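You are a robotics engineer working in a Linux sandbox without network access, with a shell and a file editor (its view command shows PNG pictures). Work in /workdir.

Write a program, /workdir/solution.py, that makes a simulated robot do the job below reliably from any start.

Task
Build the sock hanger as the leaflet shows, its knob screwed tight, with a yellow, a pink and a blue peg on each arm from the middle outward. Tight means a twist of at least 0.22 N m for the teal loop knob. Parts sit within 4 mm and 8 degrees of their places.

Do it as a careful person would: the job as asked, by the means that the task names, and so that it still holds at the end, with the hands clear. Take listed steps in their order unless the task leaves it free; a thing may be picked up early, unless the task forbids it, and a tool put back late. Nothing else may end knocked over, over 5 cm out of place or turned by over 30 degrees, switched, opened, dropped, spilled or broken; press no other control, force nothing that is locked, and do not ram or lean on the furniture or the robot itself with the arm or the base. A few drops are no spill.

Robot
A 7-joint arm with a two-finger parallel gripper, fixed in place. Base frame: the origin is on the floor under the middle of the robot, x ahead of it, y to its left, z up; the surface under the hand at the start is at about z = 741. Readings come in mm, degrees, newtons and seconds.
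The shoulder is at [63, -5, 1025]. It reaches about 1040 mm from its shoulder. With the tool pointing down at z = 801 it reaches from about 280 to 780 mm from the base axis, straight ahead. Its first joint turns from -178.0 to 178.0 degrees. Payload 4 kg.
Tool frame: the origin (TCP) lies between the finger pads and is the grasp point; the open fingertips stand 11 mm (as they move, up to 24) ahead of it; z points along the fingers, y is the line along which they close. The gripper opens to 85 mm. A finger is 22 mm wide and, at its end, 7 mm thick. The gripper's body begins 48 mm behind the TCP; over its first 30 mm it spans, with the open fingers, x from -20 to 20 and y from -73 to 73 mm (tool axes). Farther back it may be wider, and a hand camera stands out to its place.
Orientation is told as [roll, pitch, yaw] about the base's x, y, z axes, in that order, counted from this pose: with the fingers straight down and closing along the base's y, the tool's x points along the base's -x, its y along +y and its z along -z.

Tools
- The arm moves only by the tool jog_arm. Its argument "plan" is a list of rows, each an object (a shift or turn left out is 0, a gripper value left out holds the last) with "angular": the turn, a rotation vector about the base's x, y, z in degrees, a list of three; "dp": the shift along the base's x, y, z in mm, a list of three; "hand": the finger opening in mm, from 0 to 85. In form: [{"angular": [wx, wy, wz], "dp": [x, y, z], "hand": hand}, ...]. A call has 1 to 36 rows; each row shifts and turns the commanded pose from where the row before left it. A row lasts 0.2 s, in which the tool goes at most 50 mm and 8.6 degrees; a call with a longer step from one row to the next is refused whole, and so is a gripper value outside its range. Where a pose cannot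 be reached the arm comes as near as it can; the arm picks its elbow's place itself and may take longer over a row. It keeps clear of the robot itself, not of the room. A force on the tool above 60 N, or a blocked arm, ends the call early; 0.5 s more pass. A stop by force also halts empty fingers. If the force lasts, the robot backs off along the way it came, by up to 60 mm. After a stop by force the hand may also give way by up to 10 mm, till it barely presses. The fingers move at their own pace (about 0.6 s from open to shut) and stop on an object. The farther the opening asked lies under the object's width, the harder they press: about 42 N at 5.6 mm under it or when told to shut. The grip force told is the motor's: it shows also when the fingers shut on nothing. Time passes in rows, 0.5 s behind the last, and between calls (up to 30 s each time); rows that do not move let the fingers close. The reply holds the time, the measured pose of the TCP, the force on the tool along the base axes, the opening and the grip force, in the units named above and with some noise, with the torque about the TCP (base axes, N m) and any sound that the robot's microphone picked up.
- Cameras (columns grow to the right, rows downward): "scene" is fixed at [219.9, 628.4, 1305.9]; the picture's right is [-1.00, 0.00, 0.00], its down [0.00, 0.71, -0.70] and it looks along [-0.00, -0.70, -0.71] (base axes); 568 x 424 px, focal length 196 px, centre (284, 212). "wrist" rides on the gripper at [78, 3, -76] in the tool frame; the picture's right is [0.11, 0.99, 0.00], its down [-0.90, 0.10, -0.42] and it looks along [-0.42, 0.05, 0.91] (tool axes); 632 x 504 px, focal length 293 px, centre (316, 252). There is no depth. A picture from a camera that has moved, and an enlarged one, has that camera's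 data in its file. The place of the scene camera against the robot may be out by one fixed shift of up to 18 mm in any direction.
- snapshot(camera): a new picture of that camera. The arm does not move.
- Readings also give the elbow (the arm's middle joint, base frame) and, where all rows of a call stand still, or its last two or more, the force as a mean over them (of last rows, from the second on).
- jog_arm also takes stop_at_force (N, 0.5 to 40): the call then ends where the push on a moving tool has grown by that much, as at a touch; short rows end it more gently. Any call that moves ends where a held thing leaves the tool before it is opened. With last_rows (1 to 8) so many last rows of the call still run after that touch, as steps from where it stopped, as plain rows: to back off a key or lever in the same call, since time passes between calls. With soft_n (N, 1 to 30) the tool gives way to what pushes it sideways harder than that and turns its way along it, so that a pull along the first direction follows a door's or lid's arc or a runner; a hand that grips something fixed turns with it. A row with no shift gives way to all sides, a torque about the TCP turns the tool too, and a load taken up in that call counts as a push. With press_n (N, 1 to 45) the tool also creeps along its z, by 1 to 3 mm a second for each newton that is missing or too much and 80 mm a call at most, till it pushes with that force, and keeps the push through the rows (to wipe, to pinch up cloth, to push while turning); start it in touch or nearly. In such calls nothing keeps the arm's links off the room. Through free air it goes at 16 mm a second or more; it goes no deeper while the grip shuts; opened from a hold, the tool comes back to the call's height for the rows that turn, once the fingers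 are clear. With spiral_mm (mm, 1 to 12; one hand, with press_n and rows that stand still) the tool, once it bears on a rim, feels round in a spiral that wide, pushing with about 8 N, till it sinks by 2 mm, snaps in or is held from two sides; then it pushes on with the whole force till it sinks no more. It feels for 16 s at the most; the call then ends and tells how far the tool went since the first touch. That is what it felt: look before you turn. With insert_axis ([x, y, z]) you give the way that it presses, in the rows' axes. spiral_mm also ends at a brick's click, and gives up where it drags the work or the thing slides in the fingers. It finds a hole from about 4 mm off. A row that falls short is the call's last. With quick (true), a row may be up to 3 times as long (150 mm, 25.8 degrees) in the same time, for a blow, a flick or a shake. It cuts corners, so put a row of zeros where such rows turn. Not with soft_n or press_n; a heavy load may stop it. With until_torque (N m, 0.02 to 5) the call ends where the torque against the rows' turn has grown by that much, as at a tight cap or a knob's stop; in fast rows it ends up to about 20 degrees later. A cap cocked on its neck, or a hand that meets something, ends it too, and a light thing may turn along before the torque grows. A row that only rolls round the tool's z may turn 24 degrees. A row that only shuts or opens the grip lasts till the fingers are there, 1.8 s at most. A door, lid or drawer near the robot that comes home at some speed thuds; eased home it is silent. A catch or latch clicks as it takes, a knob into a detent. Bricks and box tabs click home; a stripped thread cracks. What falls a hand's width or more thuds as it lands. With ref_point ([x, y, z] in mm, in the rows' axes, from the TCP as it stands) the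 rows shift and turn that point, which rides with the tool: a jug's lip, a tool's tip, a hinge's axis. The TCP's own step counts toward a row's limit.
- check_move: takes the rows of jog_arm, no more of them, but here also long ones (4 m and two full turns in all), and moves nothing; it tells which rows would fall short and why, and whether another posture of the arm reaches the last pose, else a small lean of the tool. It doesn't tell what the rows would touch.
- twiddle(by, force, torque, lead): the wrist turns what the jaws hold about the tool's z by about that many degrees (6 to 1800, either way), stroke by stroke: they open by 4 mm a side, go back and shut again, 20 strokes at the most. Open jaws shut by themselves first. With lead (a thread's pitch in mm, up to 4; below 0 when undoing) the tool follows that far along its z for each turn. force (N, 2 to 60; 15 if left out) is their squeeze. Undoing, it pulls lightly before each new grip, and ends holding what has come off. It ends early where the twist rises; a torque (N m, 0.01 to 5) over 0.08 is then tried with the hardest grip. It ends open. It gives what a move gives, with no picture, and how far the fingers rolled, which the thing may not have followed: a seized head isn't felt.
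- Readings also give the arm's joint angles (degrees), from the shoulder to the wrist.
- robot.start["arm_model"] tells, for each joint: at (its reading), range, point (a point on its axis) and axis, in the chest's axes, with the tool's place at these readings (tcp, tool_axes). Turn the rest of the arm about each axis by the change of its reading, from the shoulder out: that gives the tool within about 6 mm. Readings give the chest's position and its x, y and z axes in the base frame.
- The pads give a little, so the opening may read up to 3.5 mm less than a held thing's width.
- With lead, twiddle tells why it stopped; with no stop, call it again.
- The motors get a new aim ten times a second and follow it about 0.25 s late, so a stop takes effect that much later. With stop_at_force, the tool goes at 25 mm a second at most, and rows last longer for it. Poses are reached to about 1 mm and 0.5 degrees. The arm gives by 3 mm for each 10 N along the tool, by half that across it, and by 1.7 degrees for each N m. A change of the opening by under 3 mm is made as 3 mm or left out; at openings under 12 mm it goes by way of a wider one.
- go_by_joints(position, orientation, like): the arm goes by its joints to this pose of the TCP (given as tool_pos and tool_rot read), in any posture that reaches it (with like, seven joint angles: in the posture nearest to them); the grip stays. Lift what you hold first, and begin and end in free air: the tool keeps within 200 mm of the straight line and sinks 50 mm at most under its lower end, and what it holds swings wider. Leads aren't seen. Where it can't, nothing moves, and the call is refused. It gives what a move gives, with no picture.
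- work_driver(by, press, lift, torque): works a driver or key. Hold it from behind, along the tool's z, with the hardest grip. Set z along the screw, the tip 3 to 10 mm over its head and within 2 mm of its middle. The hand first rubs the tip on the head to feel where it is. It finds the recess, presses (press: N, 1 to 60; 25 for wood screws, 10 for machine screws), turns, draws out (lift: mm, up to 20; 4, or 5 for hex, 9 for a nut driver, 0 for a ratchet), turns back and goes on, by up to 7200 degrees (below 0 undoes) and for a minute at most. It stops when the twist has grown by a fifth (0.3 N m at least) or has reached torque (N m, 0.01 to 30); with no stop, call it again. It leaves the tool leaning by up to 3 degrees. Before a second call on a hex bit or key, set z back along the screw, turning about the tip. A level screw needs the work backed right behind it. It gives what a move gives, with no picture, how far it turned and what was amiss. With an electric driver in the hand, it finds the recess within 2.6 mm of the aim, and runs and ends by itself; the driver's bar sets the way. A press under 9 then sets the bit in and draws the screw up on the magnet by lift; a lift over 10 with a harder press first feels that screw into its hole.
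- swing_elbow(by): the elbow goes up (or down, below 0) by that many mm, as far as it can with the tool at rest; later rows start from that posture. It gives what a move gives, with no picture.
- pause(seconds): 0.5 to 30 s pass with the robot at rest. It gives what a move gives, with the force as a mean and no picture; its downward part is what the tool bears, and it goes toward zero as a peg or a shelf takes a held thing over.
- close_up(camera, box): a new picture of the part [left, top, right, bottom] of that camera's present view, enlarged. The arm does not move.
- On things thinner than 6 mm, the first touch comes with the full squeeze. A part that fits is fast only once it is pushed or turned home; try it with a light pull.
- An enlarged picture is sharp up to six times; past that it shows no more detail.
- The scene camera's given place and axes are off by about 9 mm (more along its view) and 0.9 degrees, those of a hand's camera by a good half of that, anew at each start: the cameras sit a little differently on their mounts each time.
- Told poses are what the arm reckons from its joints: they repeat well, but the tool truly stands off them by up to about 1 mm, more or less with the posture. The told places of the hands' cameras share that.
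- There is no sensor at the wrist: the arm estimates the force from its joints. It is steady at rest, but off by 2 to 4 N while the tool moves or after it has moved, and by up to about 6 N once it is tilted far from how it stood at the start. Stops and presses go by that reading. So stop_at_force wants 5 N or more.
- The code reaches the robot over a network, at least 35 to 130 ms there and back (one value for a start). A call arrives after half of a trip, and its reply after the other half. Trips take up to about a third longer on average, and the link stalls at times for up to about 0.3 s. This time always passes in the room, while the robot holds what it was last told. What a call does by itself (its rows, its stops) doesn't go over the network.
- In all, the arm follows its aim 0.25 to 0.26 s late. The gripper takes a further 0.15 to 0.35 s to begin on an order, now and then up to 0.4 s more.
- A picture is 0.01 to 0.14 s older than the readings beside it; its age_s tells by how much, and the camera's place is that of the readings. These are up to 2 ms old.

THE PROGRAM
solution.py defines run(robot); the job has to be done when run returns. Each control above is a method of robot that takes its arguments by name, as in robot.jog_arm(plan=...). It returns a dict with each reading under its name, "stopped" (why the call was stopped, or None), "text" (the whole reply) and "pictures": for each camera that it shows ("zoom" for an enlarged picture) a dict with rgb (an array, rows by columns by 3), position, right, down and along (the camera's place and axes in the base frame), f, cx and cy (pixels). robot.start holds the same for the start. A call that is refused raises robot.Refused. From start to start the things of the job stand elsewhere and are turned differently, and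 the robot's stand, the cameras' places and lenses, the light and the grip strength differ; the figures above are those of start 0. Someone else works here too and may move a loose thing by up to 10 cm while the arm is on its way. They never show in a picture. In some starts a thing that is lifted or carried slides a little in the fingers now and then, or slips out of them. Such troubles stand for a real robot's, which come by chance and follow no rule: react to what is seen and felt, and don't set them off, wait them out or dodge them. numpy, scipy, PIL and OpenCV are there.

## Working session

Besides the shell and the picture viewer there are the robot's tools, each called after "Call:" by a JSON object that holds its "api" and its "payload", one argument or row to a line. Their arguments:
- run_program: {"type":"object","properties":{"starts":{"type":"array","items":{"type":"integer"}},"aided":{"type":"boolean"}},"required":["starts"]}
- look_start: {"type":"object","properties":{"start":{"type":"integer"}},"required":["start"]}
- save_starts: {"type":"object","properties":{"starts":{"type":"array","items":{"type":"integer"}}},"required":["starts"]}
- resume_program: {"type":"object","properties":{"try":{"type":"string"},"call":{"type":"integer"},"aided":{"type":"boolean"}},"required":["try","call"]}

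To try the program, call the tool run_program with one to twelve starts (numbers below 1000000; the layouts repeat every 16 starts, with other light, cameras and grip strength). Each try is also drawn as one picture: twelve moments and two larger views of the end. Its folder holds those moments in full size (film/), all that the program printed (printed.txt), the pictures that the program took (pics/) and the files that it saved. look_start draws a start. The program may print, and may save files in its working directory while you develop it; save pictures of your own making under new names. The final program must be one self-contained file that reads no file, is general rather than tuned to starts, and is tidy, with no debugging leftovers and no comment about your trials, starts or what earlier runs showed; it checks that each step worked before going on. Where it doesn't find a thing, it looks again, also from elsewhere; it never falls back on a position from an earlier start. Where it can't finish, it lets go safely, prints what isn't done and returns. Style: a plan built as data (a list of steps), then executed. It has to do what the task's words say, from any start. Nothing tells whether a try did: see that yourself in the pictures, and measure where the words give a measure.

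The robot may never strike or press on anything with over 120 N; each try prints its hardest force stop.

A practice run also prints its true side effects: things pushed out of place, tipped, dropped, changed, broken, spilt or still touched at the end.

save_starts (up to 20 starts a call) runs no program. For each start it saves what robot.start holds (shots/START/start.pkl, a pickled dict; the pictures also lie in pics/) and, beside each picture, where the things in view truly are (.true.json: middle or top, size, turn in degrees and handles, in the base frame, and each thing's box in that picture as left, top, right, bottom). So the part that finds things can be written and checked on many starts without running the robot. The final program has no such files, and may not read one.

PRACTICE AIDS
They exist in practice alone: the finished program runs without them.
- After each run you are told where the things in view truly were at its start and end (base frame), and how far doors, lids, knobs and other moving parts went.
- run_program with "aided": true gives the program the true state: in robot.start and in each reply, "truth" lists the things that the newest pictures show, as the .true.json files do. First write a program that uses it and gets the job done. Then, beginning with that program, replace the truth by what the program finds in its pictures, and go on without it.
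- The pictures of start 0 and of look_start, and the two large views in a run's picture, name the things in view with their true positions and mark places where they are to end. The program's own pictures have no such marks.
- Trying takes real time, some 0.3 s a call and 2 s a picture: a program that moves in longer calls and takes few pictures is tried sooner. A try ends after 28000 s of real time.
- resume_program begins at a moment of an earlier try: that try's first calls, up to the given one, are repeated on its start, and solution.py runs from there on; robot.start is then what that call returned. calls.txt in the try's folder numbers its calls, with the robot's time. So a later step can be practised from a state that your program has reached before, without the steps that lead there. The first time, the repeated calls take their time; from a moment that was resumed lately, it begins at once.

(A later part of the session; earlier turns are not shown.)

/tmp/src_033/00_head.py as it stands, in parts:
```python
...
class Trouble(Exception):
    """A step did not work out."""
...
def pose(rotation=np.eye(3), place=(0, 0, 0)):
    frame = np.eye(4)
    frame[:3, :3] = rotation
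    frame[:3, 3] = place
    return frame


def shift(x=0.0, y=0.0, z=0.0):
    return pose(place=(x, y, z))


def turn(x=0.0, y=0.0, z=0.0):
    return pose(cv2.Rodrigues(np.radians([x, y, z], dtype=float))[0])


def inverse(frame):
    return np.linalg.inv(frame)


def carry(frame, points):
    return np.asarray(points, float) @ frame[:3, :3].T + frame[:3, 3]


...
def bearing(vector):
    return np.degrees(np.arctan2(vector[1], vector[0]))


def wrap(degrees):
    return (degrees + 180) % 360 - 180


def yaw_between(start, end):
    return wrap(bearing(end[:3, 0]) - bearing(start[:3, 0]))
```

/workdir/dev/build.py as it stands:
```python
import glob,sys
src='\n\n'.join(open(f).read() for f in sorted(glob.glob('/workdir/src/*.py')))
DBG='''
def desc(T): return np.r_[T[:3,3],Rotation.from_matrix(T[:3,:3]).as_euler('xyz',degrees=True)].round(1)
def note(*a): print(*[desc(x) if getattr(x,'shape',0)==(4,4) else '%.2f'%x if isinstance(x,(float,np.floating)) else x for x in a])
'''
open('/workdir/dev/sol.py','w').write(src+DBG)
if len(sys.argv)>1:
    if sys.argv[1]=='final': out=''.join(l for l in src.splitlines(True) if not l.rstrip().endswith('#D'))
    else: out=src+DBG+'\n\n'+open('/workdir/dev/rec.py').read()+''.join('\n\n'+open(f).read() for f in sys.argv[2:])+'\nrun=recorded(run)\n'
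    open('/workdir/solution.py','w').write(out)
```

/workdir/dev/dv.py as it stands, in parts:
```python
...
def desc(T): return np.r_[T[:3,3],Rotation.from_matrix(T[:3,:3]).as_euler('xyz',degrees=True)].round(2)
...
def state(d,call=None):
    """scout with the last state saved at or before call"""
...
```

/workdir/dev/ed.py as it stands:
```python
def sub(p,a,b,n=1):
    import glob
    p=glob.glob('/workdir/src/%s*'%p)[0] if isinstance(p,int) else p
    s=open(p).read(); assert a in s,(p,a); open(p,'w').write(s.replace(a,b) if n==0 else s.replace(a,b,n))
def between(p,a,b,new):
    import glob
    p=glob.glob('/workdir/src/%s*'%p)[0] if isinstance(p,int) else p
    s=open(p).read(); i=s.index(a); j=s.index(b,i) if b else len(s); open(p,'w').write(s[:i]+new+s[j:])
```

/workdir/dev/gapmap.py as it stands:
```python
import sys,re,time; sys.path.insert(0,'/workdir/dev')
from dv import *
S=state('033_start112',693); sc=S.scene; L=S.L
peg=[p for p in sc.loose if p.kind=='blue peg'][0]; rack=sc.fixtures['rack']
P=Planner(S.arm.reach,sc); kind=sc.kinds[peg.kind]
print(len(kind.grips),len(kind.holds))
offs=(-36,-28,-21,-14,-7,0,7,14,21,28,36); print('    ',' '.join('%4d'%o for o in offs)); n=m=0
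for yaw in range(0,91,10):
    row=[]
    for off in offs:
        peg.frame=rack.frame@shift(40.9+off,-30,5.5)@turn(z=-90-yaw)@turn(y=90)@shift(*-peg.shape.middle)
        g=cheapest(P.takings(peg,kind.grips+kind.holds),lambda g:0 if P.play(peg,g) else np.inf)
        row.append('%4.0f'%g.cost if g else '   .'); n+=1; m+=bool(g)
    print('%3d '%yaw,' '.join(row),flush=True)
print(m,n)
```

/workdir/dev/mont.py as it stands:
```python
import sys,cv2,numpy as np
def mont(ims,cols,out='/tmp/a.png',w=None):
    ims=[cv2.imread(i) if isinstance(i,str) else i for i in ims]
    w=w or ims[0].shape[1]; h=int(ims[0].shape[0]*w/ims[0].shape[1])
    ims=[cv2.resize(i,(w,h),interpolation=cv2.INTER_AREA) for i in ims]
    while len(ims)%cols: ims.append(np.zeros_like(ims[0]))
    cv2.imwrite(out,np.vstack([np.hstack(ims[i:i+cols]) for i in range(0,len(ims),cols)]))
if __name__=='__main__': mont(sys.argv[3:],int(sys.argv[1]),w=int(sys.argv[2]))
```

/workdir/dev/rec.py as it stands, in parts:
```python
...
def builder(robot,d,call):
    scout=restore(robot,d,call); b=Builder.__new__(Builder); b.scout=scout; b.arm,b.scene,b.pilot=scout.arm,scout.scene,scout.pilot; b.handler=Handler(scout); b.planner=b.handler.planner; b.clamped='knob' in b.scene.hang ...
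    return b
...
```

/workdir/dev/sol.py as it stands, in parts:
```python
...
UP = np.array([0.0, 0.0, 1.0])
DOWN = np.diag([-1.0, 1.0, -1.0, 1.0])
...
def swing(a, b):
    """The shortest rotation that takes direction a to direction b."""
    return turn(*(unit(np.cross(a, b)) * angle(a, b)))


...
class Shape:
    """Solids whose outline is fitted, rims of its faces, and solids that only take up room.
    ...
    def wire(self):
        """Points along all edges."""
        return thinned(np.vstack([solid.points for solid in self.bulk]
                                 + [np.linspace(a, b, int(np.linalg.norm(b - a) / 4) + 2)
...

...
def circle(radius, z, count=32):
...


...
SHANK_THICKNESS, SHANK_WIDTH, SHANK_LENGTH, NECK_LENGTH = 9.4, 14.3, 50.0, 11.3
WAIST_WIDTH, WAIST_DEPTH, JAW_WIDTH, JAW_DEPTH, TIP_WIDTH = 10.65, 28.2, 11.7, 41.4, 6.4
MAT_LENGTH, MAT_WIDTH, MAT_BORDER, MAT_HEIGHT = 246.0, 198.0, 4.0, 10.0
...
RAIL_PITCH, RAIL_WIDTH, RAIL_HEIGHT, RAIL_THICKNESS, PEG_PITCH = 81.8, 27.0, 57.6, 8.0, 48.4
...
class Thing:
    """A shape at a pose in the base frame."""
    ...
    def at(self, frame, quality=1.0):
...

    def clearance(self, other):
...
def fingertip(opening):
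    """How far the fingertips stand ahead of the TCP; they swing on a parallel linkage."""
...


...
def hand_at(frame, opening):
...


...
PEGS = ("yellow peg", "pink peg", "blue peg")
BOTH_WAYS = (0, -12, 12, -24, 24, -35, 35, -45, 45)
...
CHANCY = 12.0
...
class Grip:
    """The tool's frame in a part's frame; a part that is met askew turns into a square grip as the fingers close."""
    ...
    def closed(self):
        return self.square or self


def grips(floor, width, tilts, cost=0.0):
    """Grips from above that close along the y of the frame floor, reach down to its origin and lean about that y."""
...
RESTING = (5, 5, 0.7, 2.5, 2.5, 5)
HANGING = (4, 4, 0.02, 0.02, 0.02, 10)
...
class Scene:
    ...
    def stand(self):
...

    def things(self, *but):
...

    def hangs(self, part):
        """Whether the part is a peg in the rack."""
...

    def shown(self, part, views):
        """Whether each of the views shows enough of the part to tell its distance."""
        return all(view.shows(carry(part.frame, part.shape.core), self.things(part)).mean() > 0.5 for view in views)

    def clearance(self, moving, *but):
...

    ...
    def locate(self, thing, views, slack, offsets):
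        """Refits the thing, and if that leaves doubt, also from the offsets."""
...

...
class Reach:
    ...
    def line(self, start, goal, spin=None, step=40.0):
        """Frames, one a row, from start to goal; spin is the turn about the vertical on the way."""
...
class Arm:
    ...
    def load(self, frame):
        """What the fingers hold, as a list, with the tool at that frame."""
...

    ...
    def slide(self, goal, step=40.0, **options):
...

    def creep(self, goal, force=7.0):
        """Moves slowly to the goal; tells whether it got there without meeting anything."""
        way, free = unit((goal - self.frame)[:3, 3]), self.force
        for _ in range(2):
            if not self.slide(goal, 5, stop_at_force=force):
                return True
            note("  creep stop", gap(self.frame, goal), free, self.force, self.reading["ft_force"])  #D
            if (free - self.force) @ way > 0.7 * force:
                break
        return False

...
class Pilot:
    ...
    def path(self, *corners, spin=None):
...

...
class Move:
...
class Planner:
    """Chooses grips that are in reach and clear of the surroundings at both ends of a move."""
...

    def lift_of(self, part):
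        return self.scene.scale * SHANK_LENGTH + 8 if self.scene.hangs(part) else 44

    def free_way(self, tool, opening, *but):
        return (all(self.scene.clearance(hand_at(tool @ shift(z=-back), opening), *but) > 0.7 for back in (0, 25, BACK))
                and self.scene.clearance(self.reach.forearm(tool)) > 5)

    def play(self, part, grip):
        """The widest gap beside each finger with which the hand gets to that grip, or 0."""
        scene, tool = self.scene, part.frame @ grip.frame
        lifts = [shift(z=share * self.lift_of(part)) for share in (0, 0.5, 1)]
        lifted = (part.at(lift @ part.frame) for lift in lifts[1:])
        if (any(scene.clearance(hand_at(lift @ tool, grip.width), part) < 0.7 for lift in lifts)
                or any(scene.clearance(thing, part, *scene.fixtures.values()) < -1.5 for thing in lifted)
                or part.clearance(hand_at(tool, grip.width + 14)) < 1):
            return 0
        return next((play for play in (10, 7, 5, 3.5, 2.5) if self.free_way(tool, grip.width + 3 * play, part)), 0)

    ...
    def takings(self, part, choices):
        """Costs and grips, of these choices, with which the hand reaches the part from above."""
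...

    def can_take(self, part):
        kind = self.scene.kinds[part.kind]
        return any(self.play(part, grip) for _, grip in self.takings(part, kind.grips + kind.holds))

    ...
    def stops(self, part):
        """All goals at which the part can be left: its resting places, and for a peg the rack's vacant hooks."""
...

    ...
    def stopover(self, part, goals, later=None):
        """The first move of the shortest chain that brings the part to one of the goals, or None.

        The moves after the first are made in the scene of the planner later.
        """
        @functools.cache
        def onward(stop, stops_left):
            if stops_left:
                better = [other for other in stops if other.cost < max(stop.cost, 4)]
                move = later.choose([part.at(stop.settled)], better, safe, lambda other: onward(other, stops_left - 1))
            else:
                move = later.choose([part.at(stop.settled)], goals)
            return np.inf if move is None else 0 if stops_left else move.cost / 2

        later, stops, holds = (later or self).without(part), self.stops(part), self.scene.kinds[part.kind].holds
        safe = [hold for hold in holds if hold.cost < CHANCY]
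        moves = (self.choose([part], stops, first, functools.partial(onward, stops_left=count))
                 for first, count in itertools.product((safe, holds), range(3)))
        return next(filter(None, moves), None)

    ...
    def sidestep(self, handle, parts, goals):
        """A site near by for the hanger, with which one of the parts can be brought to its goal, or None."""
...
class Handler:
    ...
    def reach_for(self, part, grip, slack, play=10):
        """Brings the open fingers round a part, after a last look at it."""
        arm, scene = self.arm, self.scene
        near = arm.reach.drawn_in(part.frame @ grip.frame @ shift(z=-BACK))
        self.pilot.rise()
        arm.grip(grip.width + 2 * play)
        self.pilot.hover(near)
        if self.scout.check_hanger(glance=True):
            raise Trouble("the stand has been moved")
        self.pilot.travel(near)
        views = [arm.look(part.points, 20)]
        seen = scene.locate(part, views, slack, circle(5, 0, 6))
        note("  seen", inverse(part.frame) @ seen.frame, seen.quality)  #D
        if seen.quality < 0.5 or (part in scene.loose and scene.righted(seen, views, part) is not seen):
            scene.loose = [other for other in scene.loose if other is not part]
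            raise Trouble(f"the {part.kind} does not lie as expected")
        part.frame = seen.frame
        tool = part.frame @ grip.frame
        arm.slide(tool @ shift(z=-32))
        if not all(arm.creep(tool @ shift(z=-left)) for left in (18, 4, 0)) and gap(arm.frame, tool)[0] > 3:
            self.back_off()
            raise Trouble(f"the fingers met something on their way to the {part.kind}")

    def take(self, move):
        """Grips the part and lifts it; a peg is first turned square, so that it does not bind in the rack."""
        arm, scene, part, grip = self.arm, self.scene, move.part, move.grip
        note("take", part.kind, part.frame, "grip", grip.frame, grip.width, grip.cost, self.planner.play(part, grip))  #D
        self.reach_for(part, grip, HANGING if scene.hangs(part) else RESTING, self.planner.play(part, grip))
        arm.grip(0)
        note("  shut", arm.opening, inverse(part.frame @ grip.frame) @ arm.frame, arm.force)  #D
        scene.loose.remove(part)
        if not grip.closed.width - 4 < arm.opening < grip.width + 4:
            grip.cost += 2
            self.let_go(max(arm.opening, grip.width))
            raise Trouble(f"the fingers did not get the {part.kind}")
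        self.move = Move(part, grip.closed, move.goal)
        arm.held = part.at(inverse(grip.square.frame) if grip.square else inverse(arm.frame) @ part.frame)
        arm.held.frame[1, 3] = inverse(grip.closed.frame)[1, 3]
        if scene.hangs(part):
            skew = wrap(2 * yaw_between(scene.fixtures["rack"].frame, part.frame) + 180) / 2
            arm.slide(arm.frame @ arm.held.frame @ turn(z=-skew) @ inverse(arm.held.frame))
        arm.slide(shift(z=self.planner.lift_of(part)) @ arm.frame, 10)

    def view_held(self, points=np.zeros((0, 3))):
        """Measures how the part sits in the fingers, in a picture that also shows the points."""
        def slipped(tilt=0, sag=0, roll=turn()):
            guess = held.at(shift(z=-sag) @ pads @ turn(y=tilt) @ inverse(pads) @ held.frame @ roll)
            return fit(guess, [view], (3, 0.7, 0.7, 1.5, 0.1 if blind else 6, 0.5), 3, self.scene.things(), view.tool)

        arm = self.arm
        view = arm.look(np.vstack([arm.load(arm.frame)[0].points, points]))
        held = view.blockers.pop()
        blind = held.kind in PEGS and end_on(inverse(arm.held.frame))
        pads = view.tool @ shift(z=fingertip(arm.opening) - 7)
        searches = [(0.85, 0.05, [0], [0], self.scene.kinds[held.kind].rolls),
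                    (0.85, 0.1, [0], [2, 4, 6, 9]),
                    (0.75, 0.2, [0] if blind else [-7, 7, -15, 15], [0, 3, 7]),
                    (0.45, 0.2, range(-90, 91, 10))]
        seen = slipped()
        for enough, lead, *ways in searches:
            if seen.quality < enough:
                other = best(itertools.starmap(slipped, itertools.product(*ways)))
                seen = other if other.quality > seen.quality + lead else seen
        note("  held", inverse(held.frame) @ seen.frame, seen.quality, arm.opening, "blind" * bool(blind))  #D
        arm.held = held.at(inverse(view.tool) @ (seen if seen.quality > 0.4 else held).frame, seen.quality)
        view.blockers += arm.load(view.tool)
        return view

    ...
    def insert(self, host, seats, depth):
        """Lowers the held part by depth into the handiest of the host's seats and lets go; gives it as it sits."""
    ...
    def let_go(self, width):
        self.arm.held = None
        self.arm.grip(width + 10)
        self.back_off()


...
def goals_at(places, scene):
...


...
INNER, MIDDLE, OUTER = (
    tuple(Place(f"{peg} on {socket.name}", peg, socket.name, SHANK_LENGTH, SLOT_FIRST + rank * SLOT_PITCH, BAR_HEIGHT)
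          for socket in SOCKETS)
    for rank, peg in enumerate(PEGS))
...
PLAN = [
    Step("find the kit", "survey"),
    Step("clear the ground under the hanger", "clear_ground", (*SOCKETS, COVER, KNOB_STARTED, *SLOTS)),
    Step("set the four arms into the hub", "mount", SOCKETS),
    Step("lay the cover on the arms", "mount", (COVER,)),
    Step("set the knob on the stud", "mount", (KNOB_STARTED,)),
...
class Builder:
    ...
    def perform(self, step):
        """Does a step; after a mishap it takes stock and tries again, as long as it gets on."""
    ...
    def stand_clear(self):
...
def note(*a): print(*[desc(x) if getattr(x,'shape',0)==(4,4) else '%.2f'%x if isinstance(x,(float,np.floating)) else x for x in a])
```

```bash
cd /workdir && cat > /tmp/e.py <<'EOF'
import sys; sys.path.insert(0,'dev')
from ed import *
sub(40,'''        for _ in range(2):
            if not self.slide(goal, 5''','''        for _ in range(4):
            if not self.slide(goal, 5''')
sub(30,'''    def shown(self''','''    def trapped(self, part):
        """Whether the part is a peg that has fallen between or under the rack's rails."""
        if part.kind not in PEGS:
            return False
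        x, y, z = carry(inverse(self.fixtures["rack"].frame), part.points).T / self.scale
        return z.mean() < RAIL_HEIGHT / 3 and any((abs(x) < RAIL_PITCH + RAIL_WIDTH / 2) & (abs(y) < MAT_WIDTH / 2))

    def shown(self''')
between(65,'    def lift_of','    def free_way','''    def way_out(self, part, tool):
        """The corners of the tool's way as it frees the gripped part.

        A peg in the rack is first turned square, so that it does not bind. A trapped one is drawn back the way
        the fingers came, then turned along the middle of the gap between the rails.
        """
        scene, rack = self.scene, self.scene.fixtures["rack"].frame
        if scene.hangs(part):
            square = part.frame @ turn(z=-slant(yaw_between(rack, part.frame) + 90)) @ inverse(part.frame) @ tool
            return [square, shift(z=scene.scale * SHANK_LENGTH + 8) @ square]
        if not scene.trapped(part):
            return [shift(z=44) @ tool]
        back, skew = tool @ shift(z=-30), slant(bearing(rack[:3, 1]) - bearing(part.frame[:3, 2]))
        spins = (skew, wrap(skew + 180)) if abs(skew) > 35 else (0,)
        along = min((shift(*back[:3, 3]) @ turn(z=spin) @ pose(back[:3, :3]) for spin in spins), key=self.reach.strain)
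        pitch, across = scene.scale * RAIL_PITCH, carry(inverse(rack) @ along @ inverse(tool), part.points)[:, 0]
        middle = ((inverse(rack) @ back)[0, 3] // pitch + 0.5) * pitch
        centred = shift(*(middle - (across.min() + across.max()) / 2) * rack[:3, 0]) @ along
        return [back, centred, shift(z=50) @ centred]

    def pinches(self, peg):
        """Holds on a trapped peg that close along the rails: on its ends, or on its sides, which turns it crosswise."""
        rack, found = inverse(peg.frame) @ self.scene.fixtures["rack"].frame, []
        x, y, z = carry(inverse(rack), peg.shape.wire).T
        crosswise = turn(z=slant(bearing(rack[2, :3])))
        for across in np.arange(x.min() - 3, x.max() + 4, 3):
            strip, cost = y[abs(x - across) < 12], CHANCY + abs(across - (x.min() + x.max()) / 2) / 4
            floor = rack @ shift(across, (strip.min() + strip.max()) / 2, max(z.min(), 0) + 1.5)
            if np.ptp(y[abs(x - across) < 9]) > 0.9 * np.ptp(peg.shape.wire[:, 2]):
                found += grips(floor, np.ptp(strip), BOTH_WAYS, cost)
            else:
                for grip in grips(floor, self.scene.scale * JAW_WIDTH, BOTH_WAYS, cost + np.ptp(y) / 15):
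                    square = Grip(floor @ crosswise @ inverse(floor) @ grip.frame, grip.width, grip.cost)
                    found.append(Grip(grip.frame, max(np.ptp(strip), grip.width), grip.cost, square))
        return found

    def holds(self, part):
        return self.scene.kinds[part.kind].holds + (self.pinches(part) if self.scene.trapped(part) else [])

''')
between(65,'''        scene, tool = self.scene, part.frame @ grip.frame
        lifts''','''        return next((play for''','''        scene, tool, held = self.scene, part.frame @ grip.frame, inverse(grip.closed.frame)
        if scene.clearance(hand_at(tool, grip.width), part) < 0.7 or part.clearance(hand_at(tool, grip.width + 14)) < 1:
            return 0
        corners = self.way_out(part.at(tool @ held), tool)
        for frame in itertools.chain(*(self.reach.line(a, b, step=30) for a, b in zip([tool] + corners, corners))):
            if (scene.clearance(hand_at(frame, grip.closed.width), part) < 0.7
                    or scene.clearance(part.at(frame @ held), part, *scene.fixtures.values()) < -1.5):
                return 0
''')
sub(65,'''        kind = self.scene.kinds[part.kind]
        return any(self.play(part, grip) for _, grip in self.takings(part, kind.grips + kind.holds))''','''        choices = self.scene.kinds[part.kind].grips + self.holds(part)
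        return any(self.play(part, grip) for _, grip in self.takings(part, choices))''')
sub(65,'self.stops(part), self.scene.kinds[part.kind].holds','self.stops(part), self.holds(part)')
sub('src/00_head.py','''def yaw_between''','''def slant(degrees):
    """An angle between lines, which have no head and tail."""
    return wrap(2 * degrees) / 2


def yaw_between''')
sub(70,'''        seen = scene.locate(part, views, slack, circle(5, 0, 6))
''','''        behind_rail = scene.trapped(part) and not scene.shown(part, views)
        seen = part if behind_rail else scene.locate(part, views, slack, circle(5, 0, 6))
''')
between(70,'''        """Grips the part and lifts it;''','''    def view_held''','''        """Grips the part and lifts it."""
        arm, scene, part, grip = self.arm, self.scene, move.part, move.grip
        note("take", part.kind, part.frame, "grip", grip.frame, grip.width, grip.cost, self.planner.play(part, grip))  #D
        self.reach_for(part, grip, HANGING if scene.hangs(part) else RESTING, self.planner.play(part, grip))
        arm.grip(0)
        note("  shut", arm.opening, inverse(part.frame @ grip.frame) @ arm.frame, arm.force)  #D
        scene.loose.remove(part)
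        if not grip.closed.width - 4 < arm.opening < grip.width + 4:
            grip.cost += 2
            self.let_go(grip.width)
            raise Trouble(f"the fingers did not get the {part.kind}")
        if arm.opening > grip.closed.width + 20:
            grip = Grip(grip.frame, grip.width, grip.cost)
        self.move = Move(part, grip.closed, move.goal)
        arm.held = part.at(inverse(grip.square.frame) if grip.square else inverse(arm.frame) @ part.frame)
        arm.held.frame[1, 3] = inverse(grip.closed.frame)[1, 3]
        for corner in self.planner.way_out(*arm.load(arm.frame), arm.frame):
            arm.slide(corner, 10)

''')
sub(70,'self.arm.grip(width + 10)','self.arm.grip(max(width, self.arm.opening) + 10)')
EOF
python3 /tmp/e.py; grep -n "wrap(2" src/*.py; sed -i 's/kind.grips+kind.holds/kind.grips+P.holds(peg)/' dev/gapmap.py; time python3 dev/gapmap.py
```

```text
src/00_head.py:88:    return wrap(2 * degrees) / 2
144 262
      -36  -28  -21  -14   -7    0    7   14   21   28   36
  0     .    .    .   14    6    6    6    6   14    .    .
 10     .    .    .   15   13   12   12   13   13    .    .
 20     .    .    .   15   13   12   12   13    .    .    .
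 30     .    .    .    .   13   13   16   13    .    .    .
 40     .    .   20   18   17   16   16   17   18    .    .
 50    21   22   19   18   16   16   16   17   19   20    .
 60    21   21   19   17   16   15   15   17   18   20   22
 70    20   20   18   16    8   15   15   16   18   19   22
 80    20   19   18   16    8   14   14   16   17   19   21
 90    20   19   17    5    5   14   14   15   18   19   21
82 110
real	0m34.989s
user	0m35.035s
sys	0m0.096s
```

```bash
cd /workdir && ls runs/033_start112/state* | tr '\n' ' '; cat > /tmp/t.py <<'EOF'
import sys,re,time; sys.path.insert(0,'/workdir/dev')
from dv import *
from collections import Counter
S=state('033_start112',693); sc=S.scene; L=S.L
peg=[p for p in sc.loose if p.kind=='blue peg'][0]; rack=sc.fixtures['rack']
P=Planner(S.arm.reach,sc); kind=sc.kinds[peg.kind]
t=time.time(); empty=[p for p in OUTER if p.name not in sc.hanger]; m=P.stopover(peg,goals_at(empty,sc)); print(time.time()-t, m and (desc(inverse(rack.frame)@peg.frame@m.grip.frame),m.grip.width,m.grip.cost,m.grip.square is not None,desc(m.goal.frame)))
for yaw,off in ((0,-21),(0,-28),(20,21),(20,28),(30,-14),(30,21)):
    peg.frame=rack.frame@shift(40.9+off,-30,5.5)@turn(z=-90-yaw)@turn(y=90)@shift(*-peg.shape.middle)
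    c=Counter()
    for _,g in P.takings(peg,P.pinches(peg)):
        tool=peg.frame@g.frame; held=inverse(g.closed.frame)
        if sc.clearance(hand_at(tool,g.width),peg)<.7: c['start']+=1; continue
        if peg.clearance(hand_at(tool,g.width+14))<1: c['self']+=1; continue
        if not P.free_way(tool,g.width+7.5,peg): c['way in']+=1; continue
        cs=P.way_out(peg.at(tool@held),tool)
        bad=[k for k,(a,b) in enumerate(zip([tool]+cs,cs)) for f in P.reach.line(a,b,step=30) if sc.clearance(hand_at(f,g.closed.width),peg)<.7]
        c['out%s'%bad[:1]]+=1
    print(yaw,off,c)
EOF
python3 /tmp/t.py; sed -n 655,672p runs/033_start112/calls.txt | cut -c1-100
```

```text
runs/033_start112/state126.pkl runs/033_start112/state154.pkl runs/033_start112/state185.pkl runs/033_start112/state214.pkl runs/033_start112/state255.pkl runs/033_start112/state286.pkl runs/033_start112/state321.pkl runs/033_start112/state355.pkl runs/033_start112/state37.pkl runs/033_start112/state391.pkl runs/033_start112/state425.pkl runs/033_start112/state456.pkl runs/033_start112/state489.pkl runs/033_start112/state522.pkl runs/033_start112/state557.pkl runs/033_start112/state590.pkl runs/033_start112/state629.pkl runs/033_start112/state66.pkl runs/033_start112/state661.pkl runs/033_start112/state685.pkl runs/033_start112/state703.pkl runs/033_start112/state721.pkl runs/033_start112/state739.pkl runs/033_start112/state760.pkl runs/033_start112/state97.pkl 3.328965663909912 None
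0 -21 Counter({'start': 55, 'out[1]': 2})
0 -28 Counter({'start': 57})
20 21 Counter({'start': 74, 'out[1]': 10, 'way in': 2, 'self': 1})
20 28 Counter({'start': 76, 'out[1]': 6, 'way in': 4, 'self': 1})
30 -14 Counter({'start': 92, 'out[1]': 10})
30 21 Counter({'start': 89, 'out[1]': 11, 'way in': 4, 'self': 1})
655 1181.5 s jog_arm
656 1182.6 s jog_arm
657 1183.8 s jog_arm
658 1184.9 s jog_arm
659 1186.5 s jog_arm
660 1188.2 s jog_arm
661 1188.2 s close_up
662 1213.5 s jog_arm
663 1216.1 s jog_arm
664 1217.4 s jog_arm
665 1217.5 s close_up
666 1219.4 s jog_arm
667 1221.9 s jog_arm
668 1223.5 s jog_arm
669 1223.5 s close_up
670 1225.2 s jog_arm
671 1227.2 s jog_arm
672 1227.2 s close_up
```

```bash
cd /workdir && cat > /tmp/e.py <<'EOF'
import sys; sys.path.insert(0,'dev')
from ed import *
between(65,'        back, skew = tool @ shift(z=-30)','    def pinches','''        back, skew = tool @ shift(z=-30), slant(bearing(rack[:3, 1]) - bearing(part.frame[:3, 2]))
        turns = [turn(z=skew), turn(z=skew + 180)] if abs(skew) > 35 else [swing(tool[:3, 2], -UP)]
        along = min((shift(*back[:3, 3]) @ way @ pose(back[:3, :3]) for way in turns), key=self.reach.strain)
        pitch, across = scene.scale * RAIL_PITCH, carry(inverse(rack) @ along @ inverse(tool), part.points)[:, 0]
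        middle = ((inverse(rack) @ back)[0, 3] // pitch + 0.5) * pitch
        centred = shift(*(middle - (across.min() + across.max()) / 2) * rack[:3, 0]) @ along
        return [back, centred, shift(z=50) @ centred]

''')
EOF
python3 /tmp/e.py; python3 /tmp/t.py; python3 dev/gapmap.py
```

```text
3.416368007659912 None
0 -21 Counter({'start': 55, 'out[1]': 2})
0 -28 Counter({'start': 57})
20 21 Counter({'start': 74, 'out[1]': 10, 'way in': 2, 'self': 1})
20 28 Counter({'start': 76, 'out[1]': 6, 'way in': 4, 'self': 1})
30 -14 Counter({'start': 92, 'out[1]': 10})
30 21 Counter({'start': 89, 'out[1]': 11, 'way in': 4, 'self': 1})
144 262
      -36  -28  -21  -14   -7    0    7   14   21   28   36
  0     .    .    .   14    6    6    6    6   14    .    .
 10     .    .    .   15   13   12   12   13   13    .    .
 20     .    .    .   15   13   12   12   13    .    .    .
 30     .    .    .    .   13   13   16   13    .    .    .
 40     .    .   20   18   17   16   16   17   18    .    .
 50    21   22   19   18   16   16   16   17   19   20    .
 60    21   21   19   17   16   15   15   17   18   20   22
 70    20   20   18   16    8   15   15   16   18   19   22
 80    20   19   18   16    8   14   14   16   17   19   21
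 90    20   19   17    5    5   14   14   15   18   19   21
82 110
```

```bash
cd /workdir && cat > /tmp/t.py <<'EOF'
import sys,re,time; sys.path.insert(0,'/workdir/dev')
from dv import *
from collections import Counter
S=state('033_start112',693); sc=S.scene; L=S.L
peg=[p for p in sc.loose if p.kind=='blue peg'][0]; rack=sc.fixtures['rack']
P=Planner(S.arm.reach,sc); kind=sc.kinds[peg.kind]; print([round(fingertip(o),1) for o in (0,12,30,50,65,85)])
for yaw,off in ((None,0),(0,-21),(30,-14)):
    if yaw is not None: peg.frame=rack.frame@shift(40.9+off,-30,5.5)@turn(z=-90-yaw)@turn(y=90)@shift(*-peg.shape.middle)
    print(yaw,off)
    for _,g in P.takings(peg,P.pinches(peg)):
        tool=peg.frame@g.frame; held=inverse(g.closed.frame)
        if sc.clearance(hand_at(tool,g.width),peg)<.7: continue
        cs=P.way_out(peg.at(tool@held),tool)
        print('  ',desc(inverse(rack.frame)@tool@DOWN),round(g.width),bool(g.square),'self %.1f'%peg.clearance(hand_at(tool,g.width+14)),P.free_way(tool,g.width+7.5,peg),[round(min(sc.clearance(hand_at(f,g.closed.width),peg) for f in P.reach.line(a,b,step=30)),1).item() for (a,b) in zip([tool]+cs,cs)],desc(inverse(rack.frame)@cs[1]@DOWN))
EOF
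python3 /tmp/t.py
```

```text
[np.float64(23.7), np.float64(24.0), np.float64(23.2), np.float64(20.6), np.float64(17.2), np.float64(10.4)]
None 0
0 -21
   [ 34.87 -29.01  25.5   -0.     0.     0.  ] 61 True self 5.1 True [10.6, -3.9, -0.4] [ 55.82 -29.01  55.5   -0.02  -0.03 -90.  ]
   [ 34.87 -29.01  25.5    0.     0.   180.  ] 61 True self 5.1 True [10.6, -4.0, -4.4] [ 55.82 -29.01  55.5    0.02   0.03  90.  ]
30 -14
   [ 34.35 -31.35  25.5   -0.     0.    -0.  ] 61 True self 6.5 True [10.1, -0.9, 6.2] [ 33.72 -31.35  55.5   -0.02  -0.03 -90.  ]
   [ 34.35 -31.35  25.5    0.     0.   180.  ] 61 True self 6.5 True [10.1, -17.6, -17.6] [ 33.72 -31.35  55.5    0.02   0.03  90.  ]
   [ 37.35 -27.24  25.5   -0.     0.    -0.  ] 53 True self 2.9 True [13.1, -0.8, 6.2] [ 33.17 -27.24  55.5   -0.02  -0.03 -90.  ]
   [ 37.35 -27.24  25.5    0.     0.   180.  ] 53 True self 2.9 True [13.1, -16.7, -16.7] [ 33.17 -27.24  55.5    0.02   0.03  90.  ]
   [ 40.35 -20.27  25.5   -0.     0.    -0.  ] 39 True self 2.1 True [16.1, 0.4, 6.2] [ 34.06 -20.27  55.5   -0.02  -0.03 -90.  ]
   [ 43.35 -17.07  25.5   -0.     0.    -0.  ] 32 True self 2.7 True [14.1, -0.2, 6.2] [ 33.06 -17.07  55.5   -0.02  -0.03 -90.  ]
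   [ 40.65 -17.07  27.26  -0.   -12.    -0.  ] 32 True self 3.0 True [8.3, -1.4, 5.7] [ 33.06 -17.07  56.61  -0.02 -12.03 -90.  ]
   [ 46.35 -13.88  25.5   -0.     0.    -0.  ] 26 True self 2.9 True [11.1, -1.2, 5.8] [ 32.06 -13.88  55.5   -0.02  -0.03 -90.  ]
   [ 43.65 -13.88  27.26  -0.   -12.    -0.  ] 26 True self 3.4 True [10.7, -1.7, 5.5] [ 32.06 -13.88  56.61  -0.02 -12.03 -90.  ]
   [ 46.65 -11.27  27.26  -0.   -12.    -0.  ] 21 True self 3.7 True [13.0, -8.1, -6.9] [ 50.94 -11.27  56.61   0.03 -12.02  89.99]
```

```bash
cd /workdir && cat > /tmp/t.py <<'EOF'
import sys,re,time; sys.path.insert(0,'/workdir/dev')
from dv import *
from collections import Counter
S=state('033_start112',693); sc=S.scene; L=S.L
peg=[p for p in sc.loose if p.kind=='blue peg'][0]; rack=sc.fixtures['rack']
P=Planner(S.arm.reach,sc); kind=sc.kinds[peg.kind]; print(desc(sc.stand.frame),len(P.pinches(peg)))
for _,g in P.takings(peg,P.pinches(peg)):
    tool=peg.frame@g.frame; h=hand_at(tool,g.width)
    cl={t.kind:round(float(t.clearance(h)),1) for t in sc.things(peg) if t.clearance(h)<3}
    if min(cl.values(),default=9)>-2.5:
        hit=[(i,j) for i,a in enumerate(h.shape.bulk) for j,b in enumerate(rack.shape.bulk) if Thing('a',Shape('any',[a]),tool).clearance(Thing('b',Shape('any',[b]),rack.frame))<.7]
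        print('  ',desc(inverse(rack.frame)@tool@DOWN),round(g.width),bool(g.square),cl,hit)
EOF
python3 /tmp/t.py
```

```text
[478.54 185.27 900.76  -0.01  -0.01  14.01] 288Traceback (most recent call last):
  File "/tmp/t.py", line 11, in <module>
    hit=[(i,j) for i,a in enumerate(h.shape.bulk) for j,b in enumerate(rack.shape.bulk) if Thing('a',Shape('any',[a]),tool).clearance(Thing('b',Shape('any',[b]),rack.frame))<.7]
                                                                                           ~~~~~~~~~~~~~~~~~~~~~~~~~~~~~~~~~~~~~~~~~~^^^^^^^^^^^^^^^^^^^^^^^^^^^^^^^^^^^^^^^^
  File "/workdir/dev/sol.py", line 366, in clearance
    cases = self.shape.case, other.shape.case
                             ^^^^^^^^^^^^^^^^
    val = self.func(instance)
  File "/workdir/dev/sol.py", line 188, in case
    return box(*zip(*self.bounds))
  File "/workdir/dev/sol.py", line 224, in box
    return Solid(np.array(list(itertools.product(xs, ys, zs)), float))
  File "/workdir/dev/sol.py", line 104, in __init__
    self.hull = hull = ConvexHull(points)
                       ~~~~~~~~~~^^^^^^^^
  File "scipy/spatial/_qhull.pyx", line 2492, in scipy.spatial._qhull.ConvexHull.__init__
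  File "scipy/spatial/_qhull.pyx", line 356, in scipy.spatial._qhull._Qhull.__init__
scipy.spatial._qhull.QhullError: QH6154 Qhull precision error: Initial simplex is flat (facet 1 is coplanar with the interior point)

While executing:  | qhull i Qt
Options selected for Qhull 2020.2.r 2020/08/31:
  run-id 1251434965  incidence  Qtriangulate  _pre-merge  _zero-centrum
  _max-width 2.5e+02  Error-roundoff 1.7e-13  _one-merge 1.2e-12
  _near-inside 6e-12  Visible-distance 3.4e-13  U-max-coplanar 3.4e-13
  Width-outside 6.8e-13  _wide-facet 2e-12  _maxoutside 1.4e-12

precision problems (corrected unless 'Q0' or an error)
      2 degenerate hyperplanes recomputed with gaussian elimination
      2 nearly singular or axis-parallel hyperplanes
      2 zero divisors during back substitute
      3 zero divisors during gaussian elimination

The input to qhull appears to be less than 3 dimensional, or a
computation has overflowed.

Qhull could not construct a clearly convex simplex from points:
- p1(v4): -1.2e+02   -99  -0.1
- p2(v3): -1.2e+02    99  -0.1
- p4(v2): 1.2e+02   -99  -0.1
- p0(v1): -1.2e+02   -99  -0.1

The center point is coplanar with a facet, or a vertex is coplanar
with a neighboring facet.  The maximum round off error for
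computing distances is 1.7e-13.  The center point, facets and distances
to the center point are as follows:

center point   -61.42   -49.43 -0.09986

facet p2 p4 p0 distance=    0
facet p1 p4 p0 distance=  -49
facet p1 p2 p0 distance=  -61
facet p1 p2 p4 distance=    0

These points either have a maximum or minimum x-coordinate, or
they maximize the determinant for k coordinates.  Trial points
are first selected from points that maximize a coordinate.

The min and max coordinates for each dimension are:
  0:    -122.8     122.8  difference= 245.7
  1:    -98.86     98.86  difference= 197.7
  2:  -0.09986  -2.225e-308  difference= 0.09986

If the input should be full dimensional, you have several options that
may determine an initial simplex:
  - use 'QJ'  to joggle the input and make it full dimensional
  - use 'QbB' to scale the points to the unit cube
  - use 'QR0' to randomly rotate the input for different maximum points
  - use 'Qs'  to search all points for the initial simplex
  - use 'En'  to specify a maximum roundoff error less than 1.7e-13.
  - trace execution with 'T3' to see the determinant for each point.

If the input is lower dimensional:
  - use 'QJ' to joggle the input and make it full dimensional
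  - use 'Qbk:0Bk:0' to delete coordinate k from the input.  You should
    pick the coordinate with the least range.  The hull will have the
    correct topology.
  - determine the flat containing the points, rotate the points
    into a coordinate plane, and delete the other coordinates.
  - add one or more points to make the input full dimensional.
```

```bash
cd /workdir && sed -i 's/enumerate(rack.shape.bulk) if Thing/enumerate(rack.shape.bulk) if j and Thing/; s/>-2.5/>-6/' /tmp/t.py; python3 /tmp/t.py 2>&1 | tail -40 | cut -c1-200
```

```text
[478.54 185.27 900.76  -0.01  -0.01  14.01] 288
   [ 46.03 -73.95  25.5    0.     0.     0.  ] 52 True {'arm': -5.6} []
   [ 46.03 -73.95  25.5    0.     0.   180.  ] 52 True {'arm': -4.0} []
   [ 40.74 -73.95  27.9    0.    24.   180.  ] 52 True {'rack': -5.9, 'arm': -3.3} [(2, 2), (5, 2), (5, 6)]
   [ 49.03 -71.16  25.5    0.     0.     0.  ] 58 True {'rack': 0.4, 'arm': -5.3} [(2, 3), (5, 3)]
   [ 49.03 -71.16  25.5    0.     0.   180.  ] 58 True {'rack': 0.4, 'arm': 0.0} [(2, 3), (5, 3)]
   [ 43.74 -71.16  27.9    0.    24.   180.  ] 58 True {'rack': -3.1, 'arm': -2.5} [(2, 2), (5, 2), (5, 6)]
   [ 52.03 -71.16  20.5    0.     0.     0.  ] 58 False {'rack': -2.6, 'arm': -4.4} [(2, 3), (5, 3)]
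   [ 52.03 -71.16  20.5    0.     0.   180.  ] 58 False {'rack': -2.6, 'arm': 2.1} [(2, 3), (5, 3)]
   [ 48.78 -71.16  23.33   0.    24.   180.  ] 58 False {'rack': -1.3, 'arm': -3.3} [(2, 2), (5, 2), (6, 2)]
   [ 55.03 -68.93  19.44   0.     0.     0.  ] 62 False {'rack': -5.6, 'arm': -3.7} [(2, 3), (5, 3)]
   [ 55.03 -68.93  19.44   0.     0.   180.  ] 62 False {'rack': -5.6} [(2, 3), (5, 3)]
   [ 52.21 -68.93  22.37   0.    24.   180.  ] 62 False {'rack': -1.7, 'arm': -1.9} [(6, 2)]
   [ 56.59 -68.93  21.34   0.   -12.     0.  ] 62 False {'rack': -0.9, 'arm': -5.3} [(2, 3), (5, 3)]
   [ 56.59 -68.93  21.34   0.    12.   180.  ] 62 False {'rack': -0.9, 'arm': -5.3} [(2, 3), (5, 3)]
   [ 55.21 -68.93  22.37   0.    24.   180.  ] 62 False {'rack': 1.1, 'arm': -2.6} []
   [ 59.59 -68.93  21.34   0.   -12.     0.  ] 62 False {'rack': -3.1, 'arm': -4.5} [(2, 3), (5, 3)]
   [ 59.59 -68.93  21.34   0.    12.   180.  ] 62 False {'rack': -3.1, 'arm': -4.5} [(2, 3), (5, 3)]
   [ 58.21 -68.93  22.37   0.    24.   180.  ] 62 False {'rack': 1.3, 'arm': -3.4} []
   [ 64.03 -68.93  25.5    0.     0.   180.  ] 62 True {'rack': -3.8} [(1, 3), (2, 3), (5, 3)]
   [ 61.33 -68.93  27.26   0.   -12.     0.  ] 62 True {'rack': 0.1, 'arm': -3.7} [(3, 3), (5, 3)]
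   [ 61.33 -68.93  27.26   0.    12.   180.  ] 62 True {'rack': 0.1, 'arm': -3.7} [(0, 3), (2, 3)]
   [ 58.74 -68.93  27.9   -0.   -24.     0.  ] 62 True {'rack': -5.8, 'arm': -4.0} [(9, 1), (9, 4)]
   [ 58.74 -68.93  27.9    0.    24.   180.  ] 62 True {'rack': 1.3, 'arm': -4.0} []
   [ 67.03 -64.62  25.5    0.     0.     0.  ] 54 True {'rack': -5.6, 'arm': -3.4} [(0, 8), (1, 3), (1, 8), (2, 3), (4, 3), (5, 3)]
   [ 67.03 -64.62  25.5    0.     0.   180.  ] 54 True {'rack': -5.6} [(1, 3), (2, 3), (3, 8), (4, 3), (4, 8), (5, 3)]
   [ 64.33 -64.62  27.26   0.   -12.     0.  ] 54 True {'rack': -2.4, 'arm': 1.2} [(0, 8), (1, 3), (1, 8), (2, 3), (4, 3), (5, 3)]
   [ 64.33 -64.62  27.26   0.    12.   180.  ] 54 True {'rack': -2.4, 'arm': 1.2} [(1, 3), (2, 3), (3, 8), (4, 3), (4, 8), (5, 3)]
   [ 61.74 -64.62  27.9   -0.   -24.     0.  ] 54 True {'rack': -3.1, 'arm': -0.6} [(0, 8), (1, 8), (9, 1), (9, 4)]
   [ 67.33 -57.62  27.26   0.   -12.     0.  ] 40 True {'rack': -5.3} [(1, 3), (1, 8), (2, 3), (4, 3), (5, 3)]
   [ 67.33 -57.62  27.26   0.    12.   180.  ] 40 True {'rack': -5.3} [(1, 3), (2, 3), (4, 3), (4, 8), (5, 3)]
   [ 64.74 -57.62  27.9   -0.   -24.     0.  ] 40 True {'rack': -1.5} [(1, 8), (2, 3), (5, 3), (9, 1)]
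   [ 67.74 -51.    27.9   -0.   -24.     0.  ] 26 True {'rack': -4.1} [(2, 3), (5, 3), (9, 2)]
```

```bash
cd /workdir && cat > /tmp/e.py <<'EOF'
import sys; sys.path.insert(0,'dev')
from ed import *
between(65,'        back, skew = tool @ shift(z=-30)','    def holds','''        back, pitch = tool @ shift(z=-33), scene.scale * RAIL_PITCH
        x, y, z = carry(inverse(rack), back[:3, 3])
        middle = carry(rack, ((x // pitch + 0.5) * pitch, y, z))
        skew = slant(bearing(rack[:3, 1]) - bearing(part.frame[:3, 2]))
        turns = [turn(z=skew), turn(z=skew + 180)] if abs(skew) > 35 else [swing(tool[:3, 2], -UP)]
        along = min((pose((way @ back)[:3, :3], middle) for way in turns), key=self.reach.strain)
        across = (carry(along @ inverse(tool), part.points) - middle) @ rack[:3, 0]
        centred = shift(*-(across.min() + across.max()) / 2 * rack[:3, 0]) @ along
        return [back, pose(back[:3, :3], middle), centred, shift(z=50) @ centred]

    def pinches(self, peg):
        """Holds on a trapped peg that close along the rails: on its ends, or on its sides, which turns it crosswise."""
        rack, tilts, found = inverse(peg.frame) @ self.scene.fixtures["rack"].frame, range(-42, 43, 6), []
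        x, y, z = carry(inverse(rack), peg.shape.wire).T
        crosswise = turn(z=slant(bearing(rack[2, :3])))
        for across in np.arange(x.min() - 3, x.max() + 4, 3):
            strip, cost = y[abs(x - across) < 12], CHANCY + abs(across - (x.min() + x.max()) / 2) / 4
            floor = rack @ shift(across, (strip.min() + strip.max()) / 2, max(z.min(), 0) + 1.5)
            if np.ptp(y[abs(x - across) < 9]) > 0.9 * np.ptp(peg.shape.wire[:, 2]):
                found += grips(floor, np.ptp(strip), tilts, cost)
                continue
            for grip in grips(floor, self.scene.scale * JAW_WIDTH, tilts, cost + np.ptp(y) / 15):
                turned = floor @ crosswise @ inverse(floor) @ grip.frame
                square = Grip(turned @ shift(y=inverse(turned)[1, 3]), grip.width, grip.cost)
                found.append(Grip(grip.frame, max(np.ptp(strip), grip.width), grip.cost, square))
        return [grip for grip in found if self.play(peg, grip)]

''')
EOF
python3 /tmp/e.py; cat > /tmp/t.py <<'EOF'
import sys,re,time; sys.path.insert(0,'/workdir/dev')
from dv import *
S=state('033_start112',693); sc=S.scene; L=S.L
peg=[p for p in sc.loose if p.kind=='blue peg'][0]; rack=sc.fixtures['rack']
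P=Planner(S.arm.reach,sc); kind=sc.kinds[peg.kind]
t=time.time(); empty=[p for p in OUTER if p.name not in sc.hanger]; m=P.stopover(peg,goals_at(empty,sc)); print(time.time()-t, m and (desc(inverse(rack.frame)@peg.frame@m.grip.frame),m.grip.width,m.grip.cost,m.grip.square is not None,desc(m.goal.frame)))
t=time.time(); s=P.sidestep(sc.hanger['knob'],[peg],goals_at(empty,sc)); print(time.time()-t, s is not None and desc(inverse(sc.stand.frame)@s))
EOF
python3 /tmp/t.py; time python3 dev/gapmap.py
```

```text
3.4052627086639404 None
20.400324821472168 [ 0. -0.  0.  0.  0. 20.]
144 262
      -36  -28  -21  -14   -7    0    7   14   21   28   36
  0     .    .   15   13    6    6    6    6   14    .   20
 10     .    .   15   14   12   12   12   12   13    .    .
 20     .   22   20   14   12   12   12   12   18   17    .
 30    21   21   20   14   13   13   13   13   19   16    .
 40    21   21   19   18   17   16   16   17   17   21   22
 50    21   20   19   18   16   16   16   17   19   20   23
 60    21   20   18   16   15   15   15   15   18   20   22
 70    20   19   18   15    8   15   15   16   18   19   22
 80    20   19   16   15    8   14   14   16   17   19   21
 90    20   18   16    5    5   14   14   15   18   19   21
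100 110
real	5m35.646s
user	5m35.064s
sys	0m0.072s
```

```bash
cd /workdir && cat > dev/x_res.py <<'EOF'
def run(robot):
    b=builder(robot,'033_start112',661)
    try:
        for step in PLAN[8:]: b.perform(step)
        print('The hanger is built.')
    except Trouble as t: print('Stopped',t)
    b.stand_clear()
EOF
python3 dev/build.py dev dev/x_res.py
```

```text
(no output)
```

Call:
{"api": "resume_program", "payload": {
  "try": "033_start112",
  "call": 661
}}

```text
start 112: the program ran to its end; ended at 1396 s after 97 calls; force stops 0; side effects: socks peg blue2 is still touched; picture: runs/034_start112/film.png
truly, at the start (base frame, mm): sock hanger stand middle [478.0, 185.0, 838.0], turned -121.0 degrees; teal hanger arm middle [538.0, 578.0, 772.0], turned 1.0 degrees; teal hanger arm middle [517.0, 518.0, 772.0], turned -13.0 degrees; teal hanger arm middle [515.0, 463.0, 772.0], turned 0.0 degrees; teal hanger arm middle [493.0, 413.0, 772.0], turned -13.0 degrees; white hub cover middle [664.0, 506.0, 763.0], turned 47.0 degrees; teal loop knob middle [637.0, 412.0, 773.0], turned 55.0 degrees; yellow hanging peg middle [563.0, -141.0, 790.0], turned 71.0 degrees; yellow hanging peg middle [392.0, -140.0, 790.0], turned -116.0 degrees; yellow hanging peg middle [499.0, -71.0, 790.0], turned 73.0 degrees; yellow hanging peg middle [591.0, -49.0, 790.0], turned 73.0 degrees; pink hanging peg middle [420.0, -47.0, 790.0], turned -103.0 degrees; pink hanging peg middle [549.0, -187.0, 790.0], turned 73.0 degrees; pink hanging peg middle [406.0, -94.0, 790.0], turned 66.0 degrees; pink hanging peg middle [513.0, -25.0, 790.0], turned 73.0 degrees; blue hanging peg middle [470.0, -163.0, 790.0], turned 74.0 degrees
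truly, at the end (base frame, mm): sock hanger stand middle [478.0, 185.0, 838.0], turned -101.0 degrees; teal hanger arm middle [427.0, 261.0, 895.0], turned 124.0 degrees; teal hanger arm middle [402.0, 135.0, 895.0], turned -146.0 degrees; teal hanger arm middle [528.0, 109.0, 895.0], turned -56.0 degrees; teal hanger arm middle [553.0, 236.0, 895.0], turned 34.0 degrees; white hub cover middle [478.0, 186.0, 917.0], turned 132.0 degrees; teal loop knob middle [478.0, 185.0, 943.0], turned 102.0 degrees; yellow hanging peg middle [437.0, 245.0, 894.0], turned 124.0 degrees; yellow hanging peg middle [519.0, 125.0, 894.0], turned -57.0 degrees; yellow hanging peg middle [418.0, 145.0, 894.0], turned 33.0 degrees; yellow hanging peg middle [539.0, 225.0, 894.0], turned -147.0 degrees; pink hanging peg middle [416.0, 277.0, 895.0], turned -56.0 degrees; pink hanging peg middle [571.0, 247.0, 894.0], turned -146.0 degrees; pink hanging peg middle [386.0, 124.0, 894.0], turned 34.0 degrees; pink hanging peg middle [540.0, 92.0, 895.0], turned 124.0 degrees; blue hanging peg middle [354.0, 102.0, 894.0], turned 33.0 degrees
CRASH
```

```bash
cd /workdir && cut -c1-200 runs/034_start112/out.txt
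```

```text
[2] SAVED blue peg
[2] carry hanger [ 0. -0.  0.  0.  0. 20.]
[6]   hanger [-0.2 -0.2 -0.  -0.  -0.   0.1] 0.90
[8]   seen [ 0.3  0.2  0.  -0.   0.   0.4] 0.84
[21]   hanger [-0.5 -0.5 -0.  -0.  -0.   0.1] 0.85
[28]   track rack [-0.1 -0.1  0.3 -0.   0.   0. ] 0.49
[28] SAVED blue peg
[28] take blue peg [472.2  -0.1 757.4 -75.9  86.  -27.5] grip [-15.2  -2.8 -13.7 -93.8 -24.4 -79.1] 57.81 12.27 10
[32]   hanger [ 0.2 -0.1 -0.  -0.   0.  -0.1] 0.91
[34]   seen [-0.  -0.6  0.4  1.1 -1.6  2.2] 1.00
[39]   shut 27.60 [ 0.7  3.5 -4.  -0.8  0.5  0.3] [-1.67 -4.14  6.05]
[41] Trying again to hang a blue peg in each outer slot, as the fingers did not get the blue peg.
[44]   hanger [-0.1  0.  -0.   0.   0.  -0.1] 0.91
[47]   by joints [53.2, 5.7, -4.1, 79.2, 25.2, 93.1, -61.6] [ 57.12   5.57   0.    79.45  24.98  93.   -61.5 ] None
[52]   by joints [-22.1, -9.3, 1.2, 104.1, -35.7, 80.7, 51.5] [-23.45  -9.28   0.   104.19 -36.09  80.73  51.9 ] None
[54]   its arm [-0.3 -0.2 -0.1  0.   0.   0.1] 0.95
[54]   sighting blue peg on arm 4 [ 0. -0.  0.  0.  0. -0.] 0.00
[61]   track rack [-0.1 -8.6  0.4  0.   0.  -0.7] 0.54
[69] stock blue peg [ 456.4  -15.9  756.1 -137.9   89.4 -132.3] 0.86
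[69] SAVED blue peg
[69] take blue peg [ 456.4  -15.9  756.1 -137.9   89.4 -132.3] grip [-22.8  -1.8   9.4 132.9  57.4 138.4] 26.68 19.75 10
[74]   hanger [-0.5 -0.3 -0.  -0.   0.  -0.1] 0.91
[76]   seen [ 0.  0. -0. -0.  0. -0.] 1.00
[81]   shut 27.20 [-0.1  0.2 -0.1  0.5 -0.  -0.3] [-0.14 -0.42  0.81]
[85] set down [ 565.1 -133.9  808.5    0.     0.1   72.3]
[87] Trying again to hang a blue peg in each outer slot, as the arm does not get where it is sent (it falls short).
[87] set down [ 550.4 -179.9  808.5    0.     0.1   72.3]
[89] Trying again to hang a blue peg in each outer slot, as the arm does not get where it is sent (it falls short).
[89] set down [ 550.4 -179.9  808.5    0.     0.1   72.3]
[91] Trying again to hang a blue peg in each outer slot, as the arm does not get where it is sent (it falls short).
[91] set down [ 550.4 -179.9  808.5    0.     0.1   72.3]
[93] Trying again to hang a blue peg in each outer slot, as the arm does not get where it is sent (it falls short).
[93] set down [ 550.4 -179.9  808.5    0.     0.1   72.3]
[95] Stopped the arm does not get where it is sent (it falls short)
[95] set down [ 550.4 -179.9  808.5    0.     0.1   72.3]
[97] CRASH Traceback (most recent call last):
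  File "solution.py", line 2638, in wrapped
    try: run(rec)
         ~~~^^^^^
  File "solution.py", line 2673, in run
    b.stand_clear()
    ~~~~~~~~~~~~~^^
  File "solution.py", line 2591, in stand_clear
    self.handler.unload()
    ~~~~~~~~~~~~~~~~~~~^^
  File "solution.py", line 2216, in unload
    self.set_down(self.planner.stops(self.move.part))
    ~~~~~~~~~~~~~^^^^^^^^^^^^^^^^^^^^^^^^^^^^^^^^^^^^
  File "solution.py", line 2204, in set_down
    self.insert(rack, [inverse(rack.frame) @ move.goal.frame], scene.scale * SHANK_LENGTH)
    ~~~~~~~~~~~^^^^^^^^^^^^^^^^^^^^^^^^^^^^^^^^^^^^^^^^^^^^^^^^^^^^^^^^^^^^^^^^^^^^^^^^^^^
  File "solution.py", line 2143, in insert
    self.pilot.hover(tool(depth + 16))
    ~~~~~~~~~~~~~~~~^^^^^^^^^^^^^^^^^^
  File "solution.py", line 1507, in hover
    self.rise()
    ~~~~~~~~~^^
  File "solution.py", line 1503, in rise
    self.go(self.climb(self.arm.frame))
    ~~~~~~~^^^^^^^^^^^^^^^^^^^^^^^^^^^^
  File "solution.py", line 1500, in go
    raise Trouble(f"the arm does not get where it is sent ({stopped or 'it falls short'})")
<run_path>.Trouble: the arm does not get where it is sent (it falls short)
```

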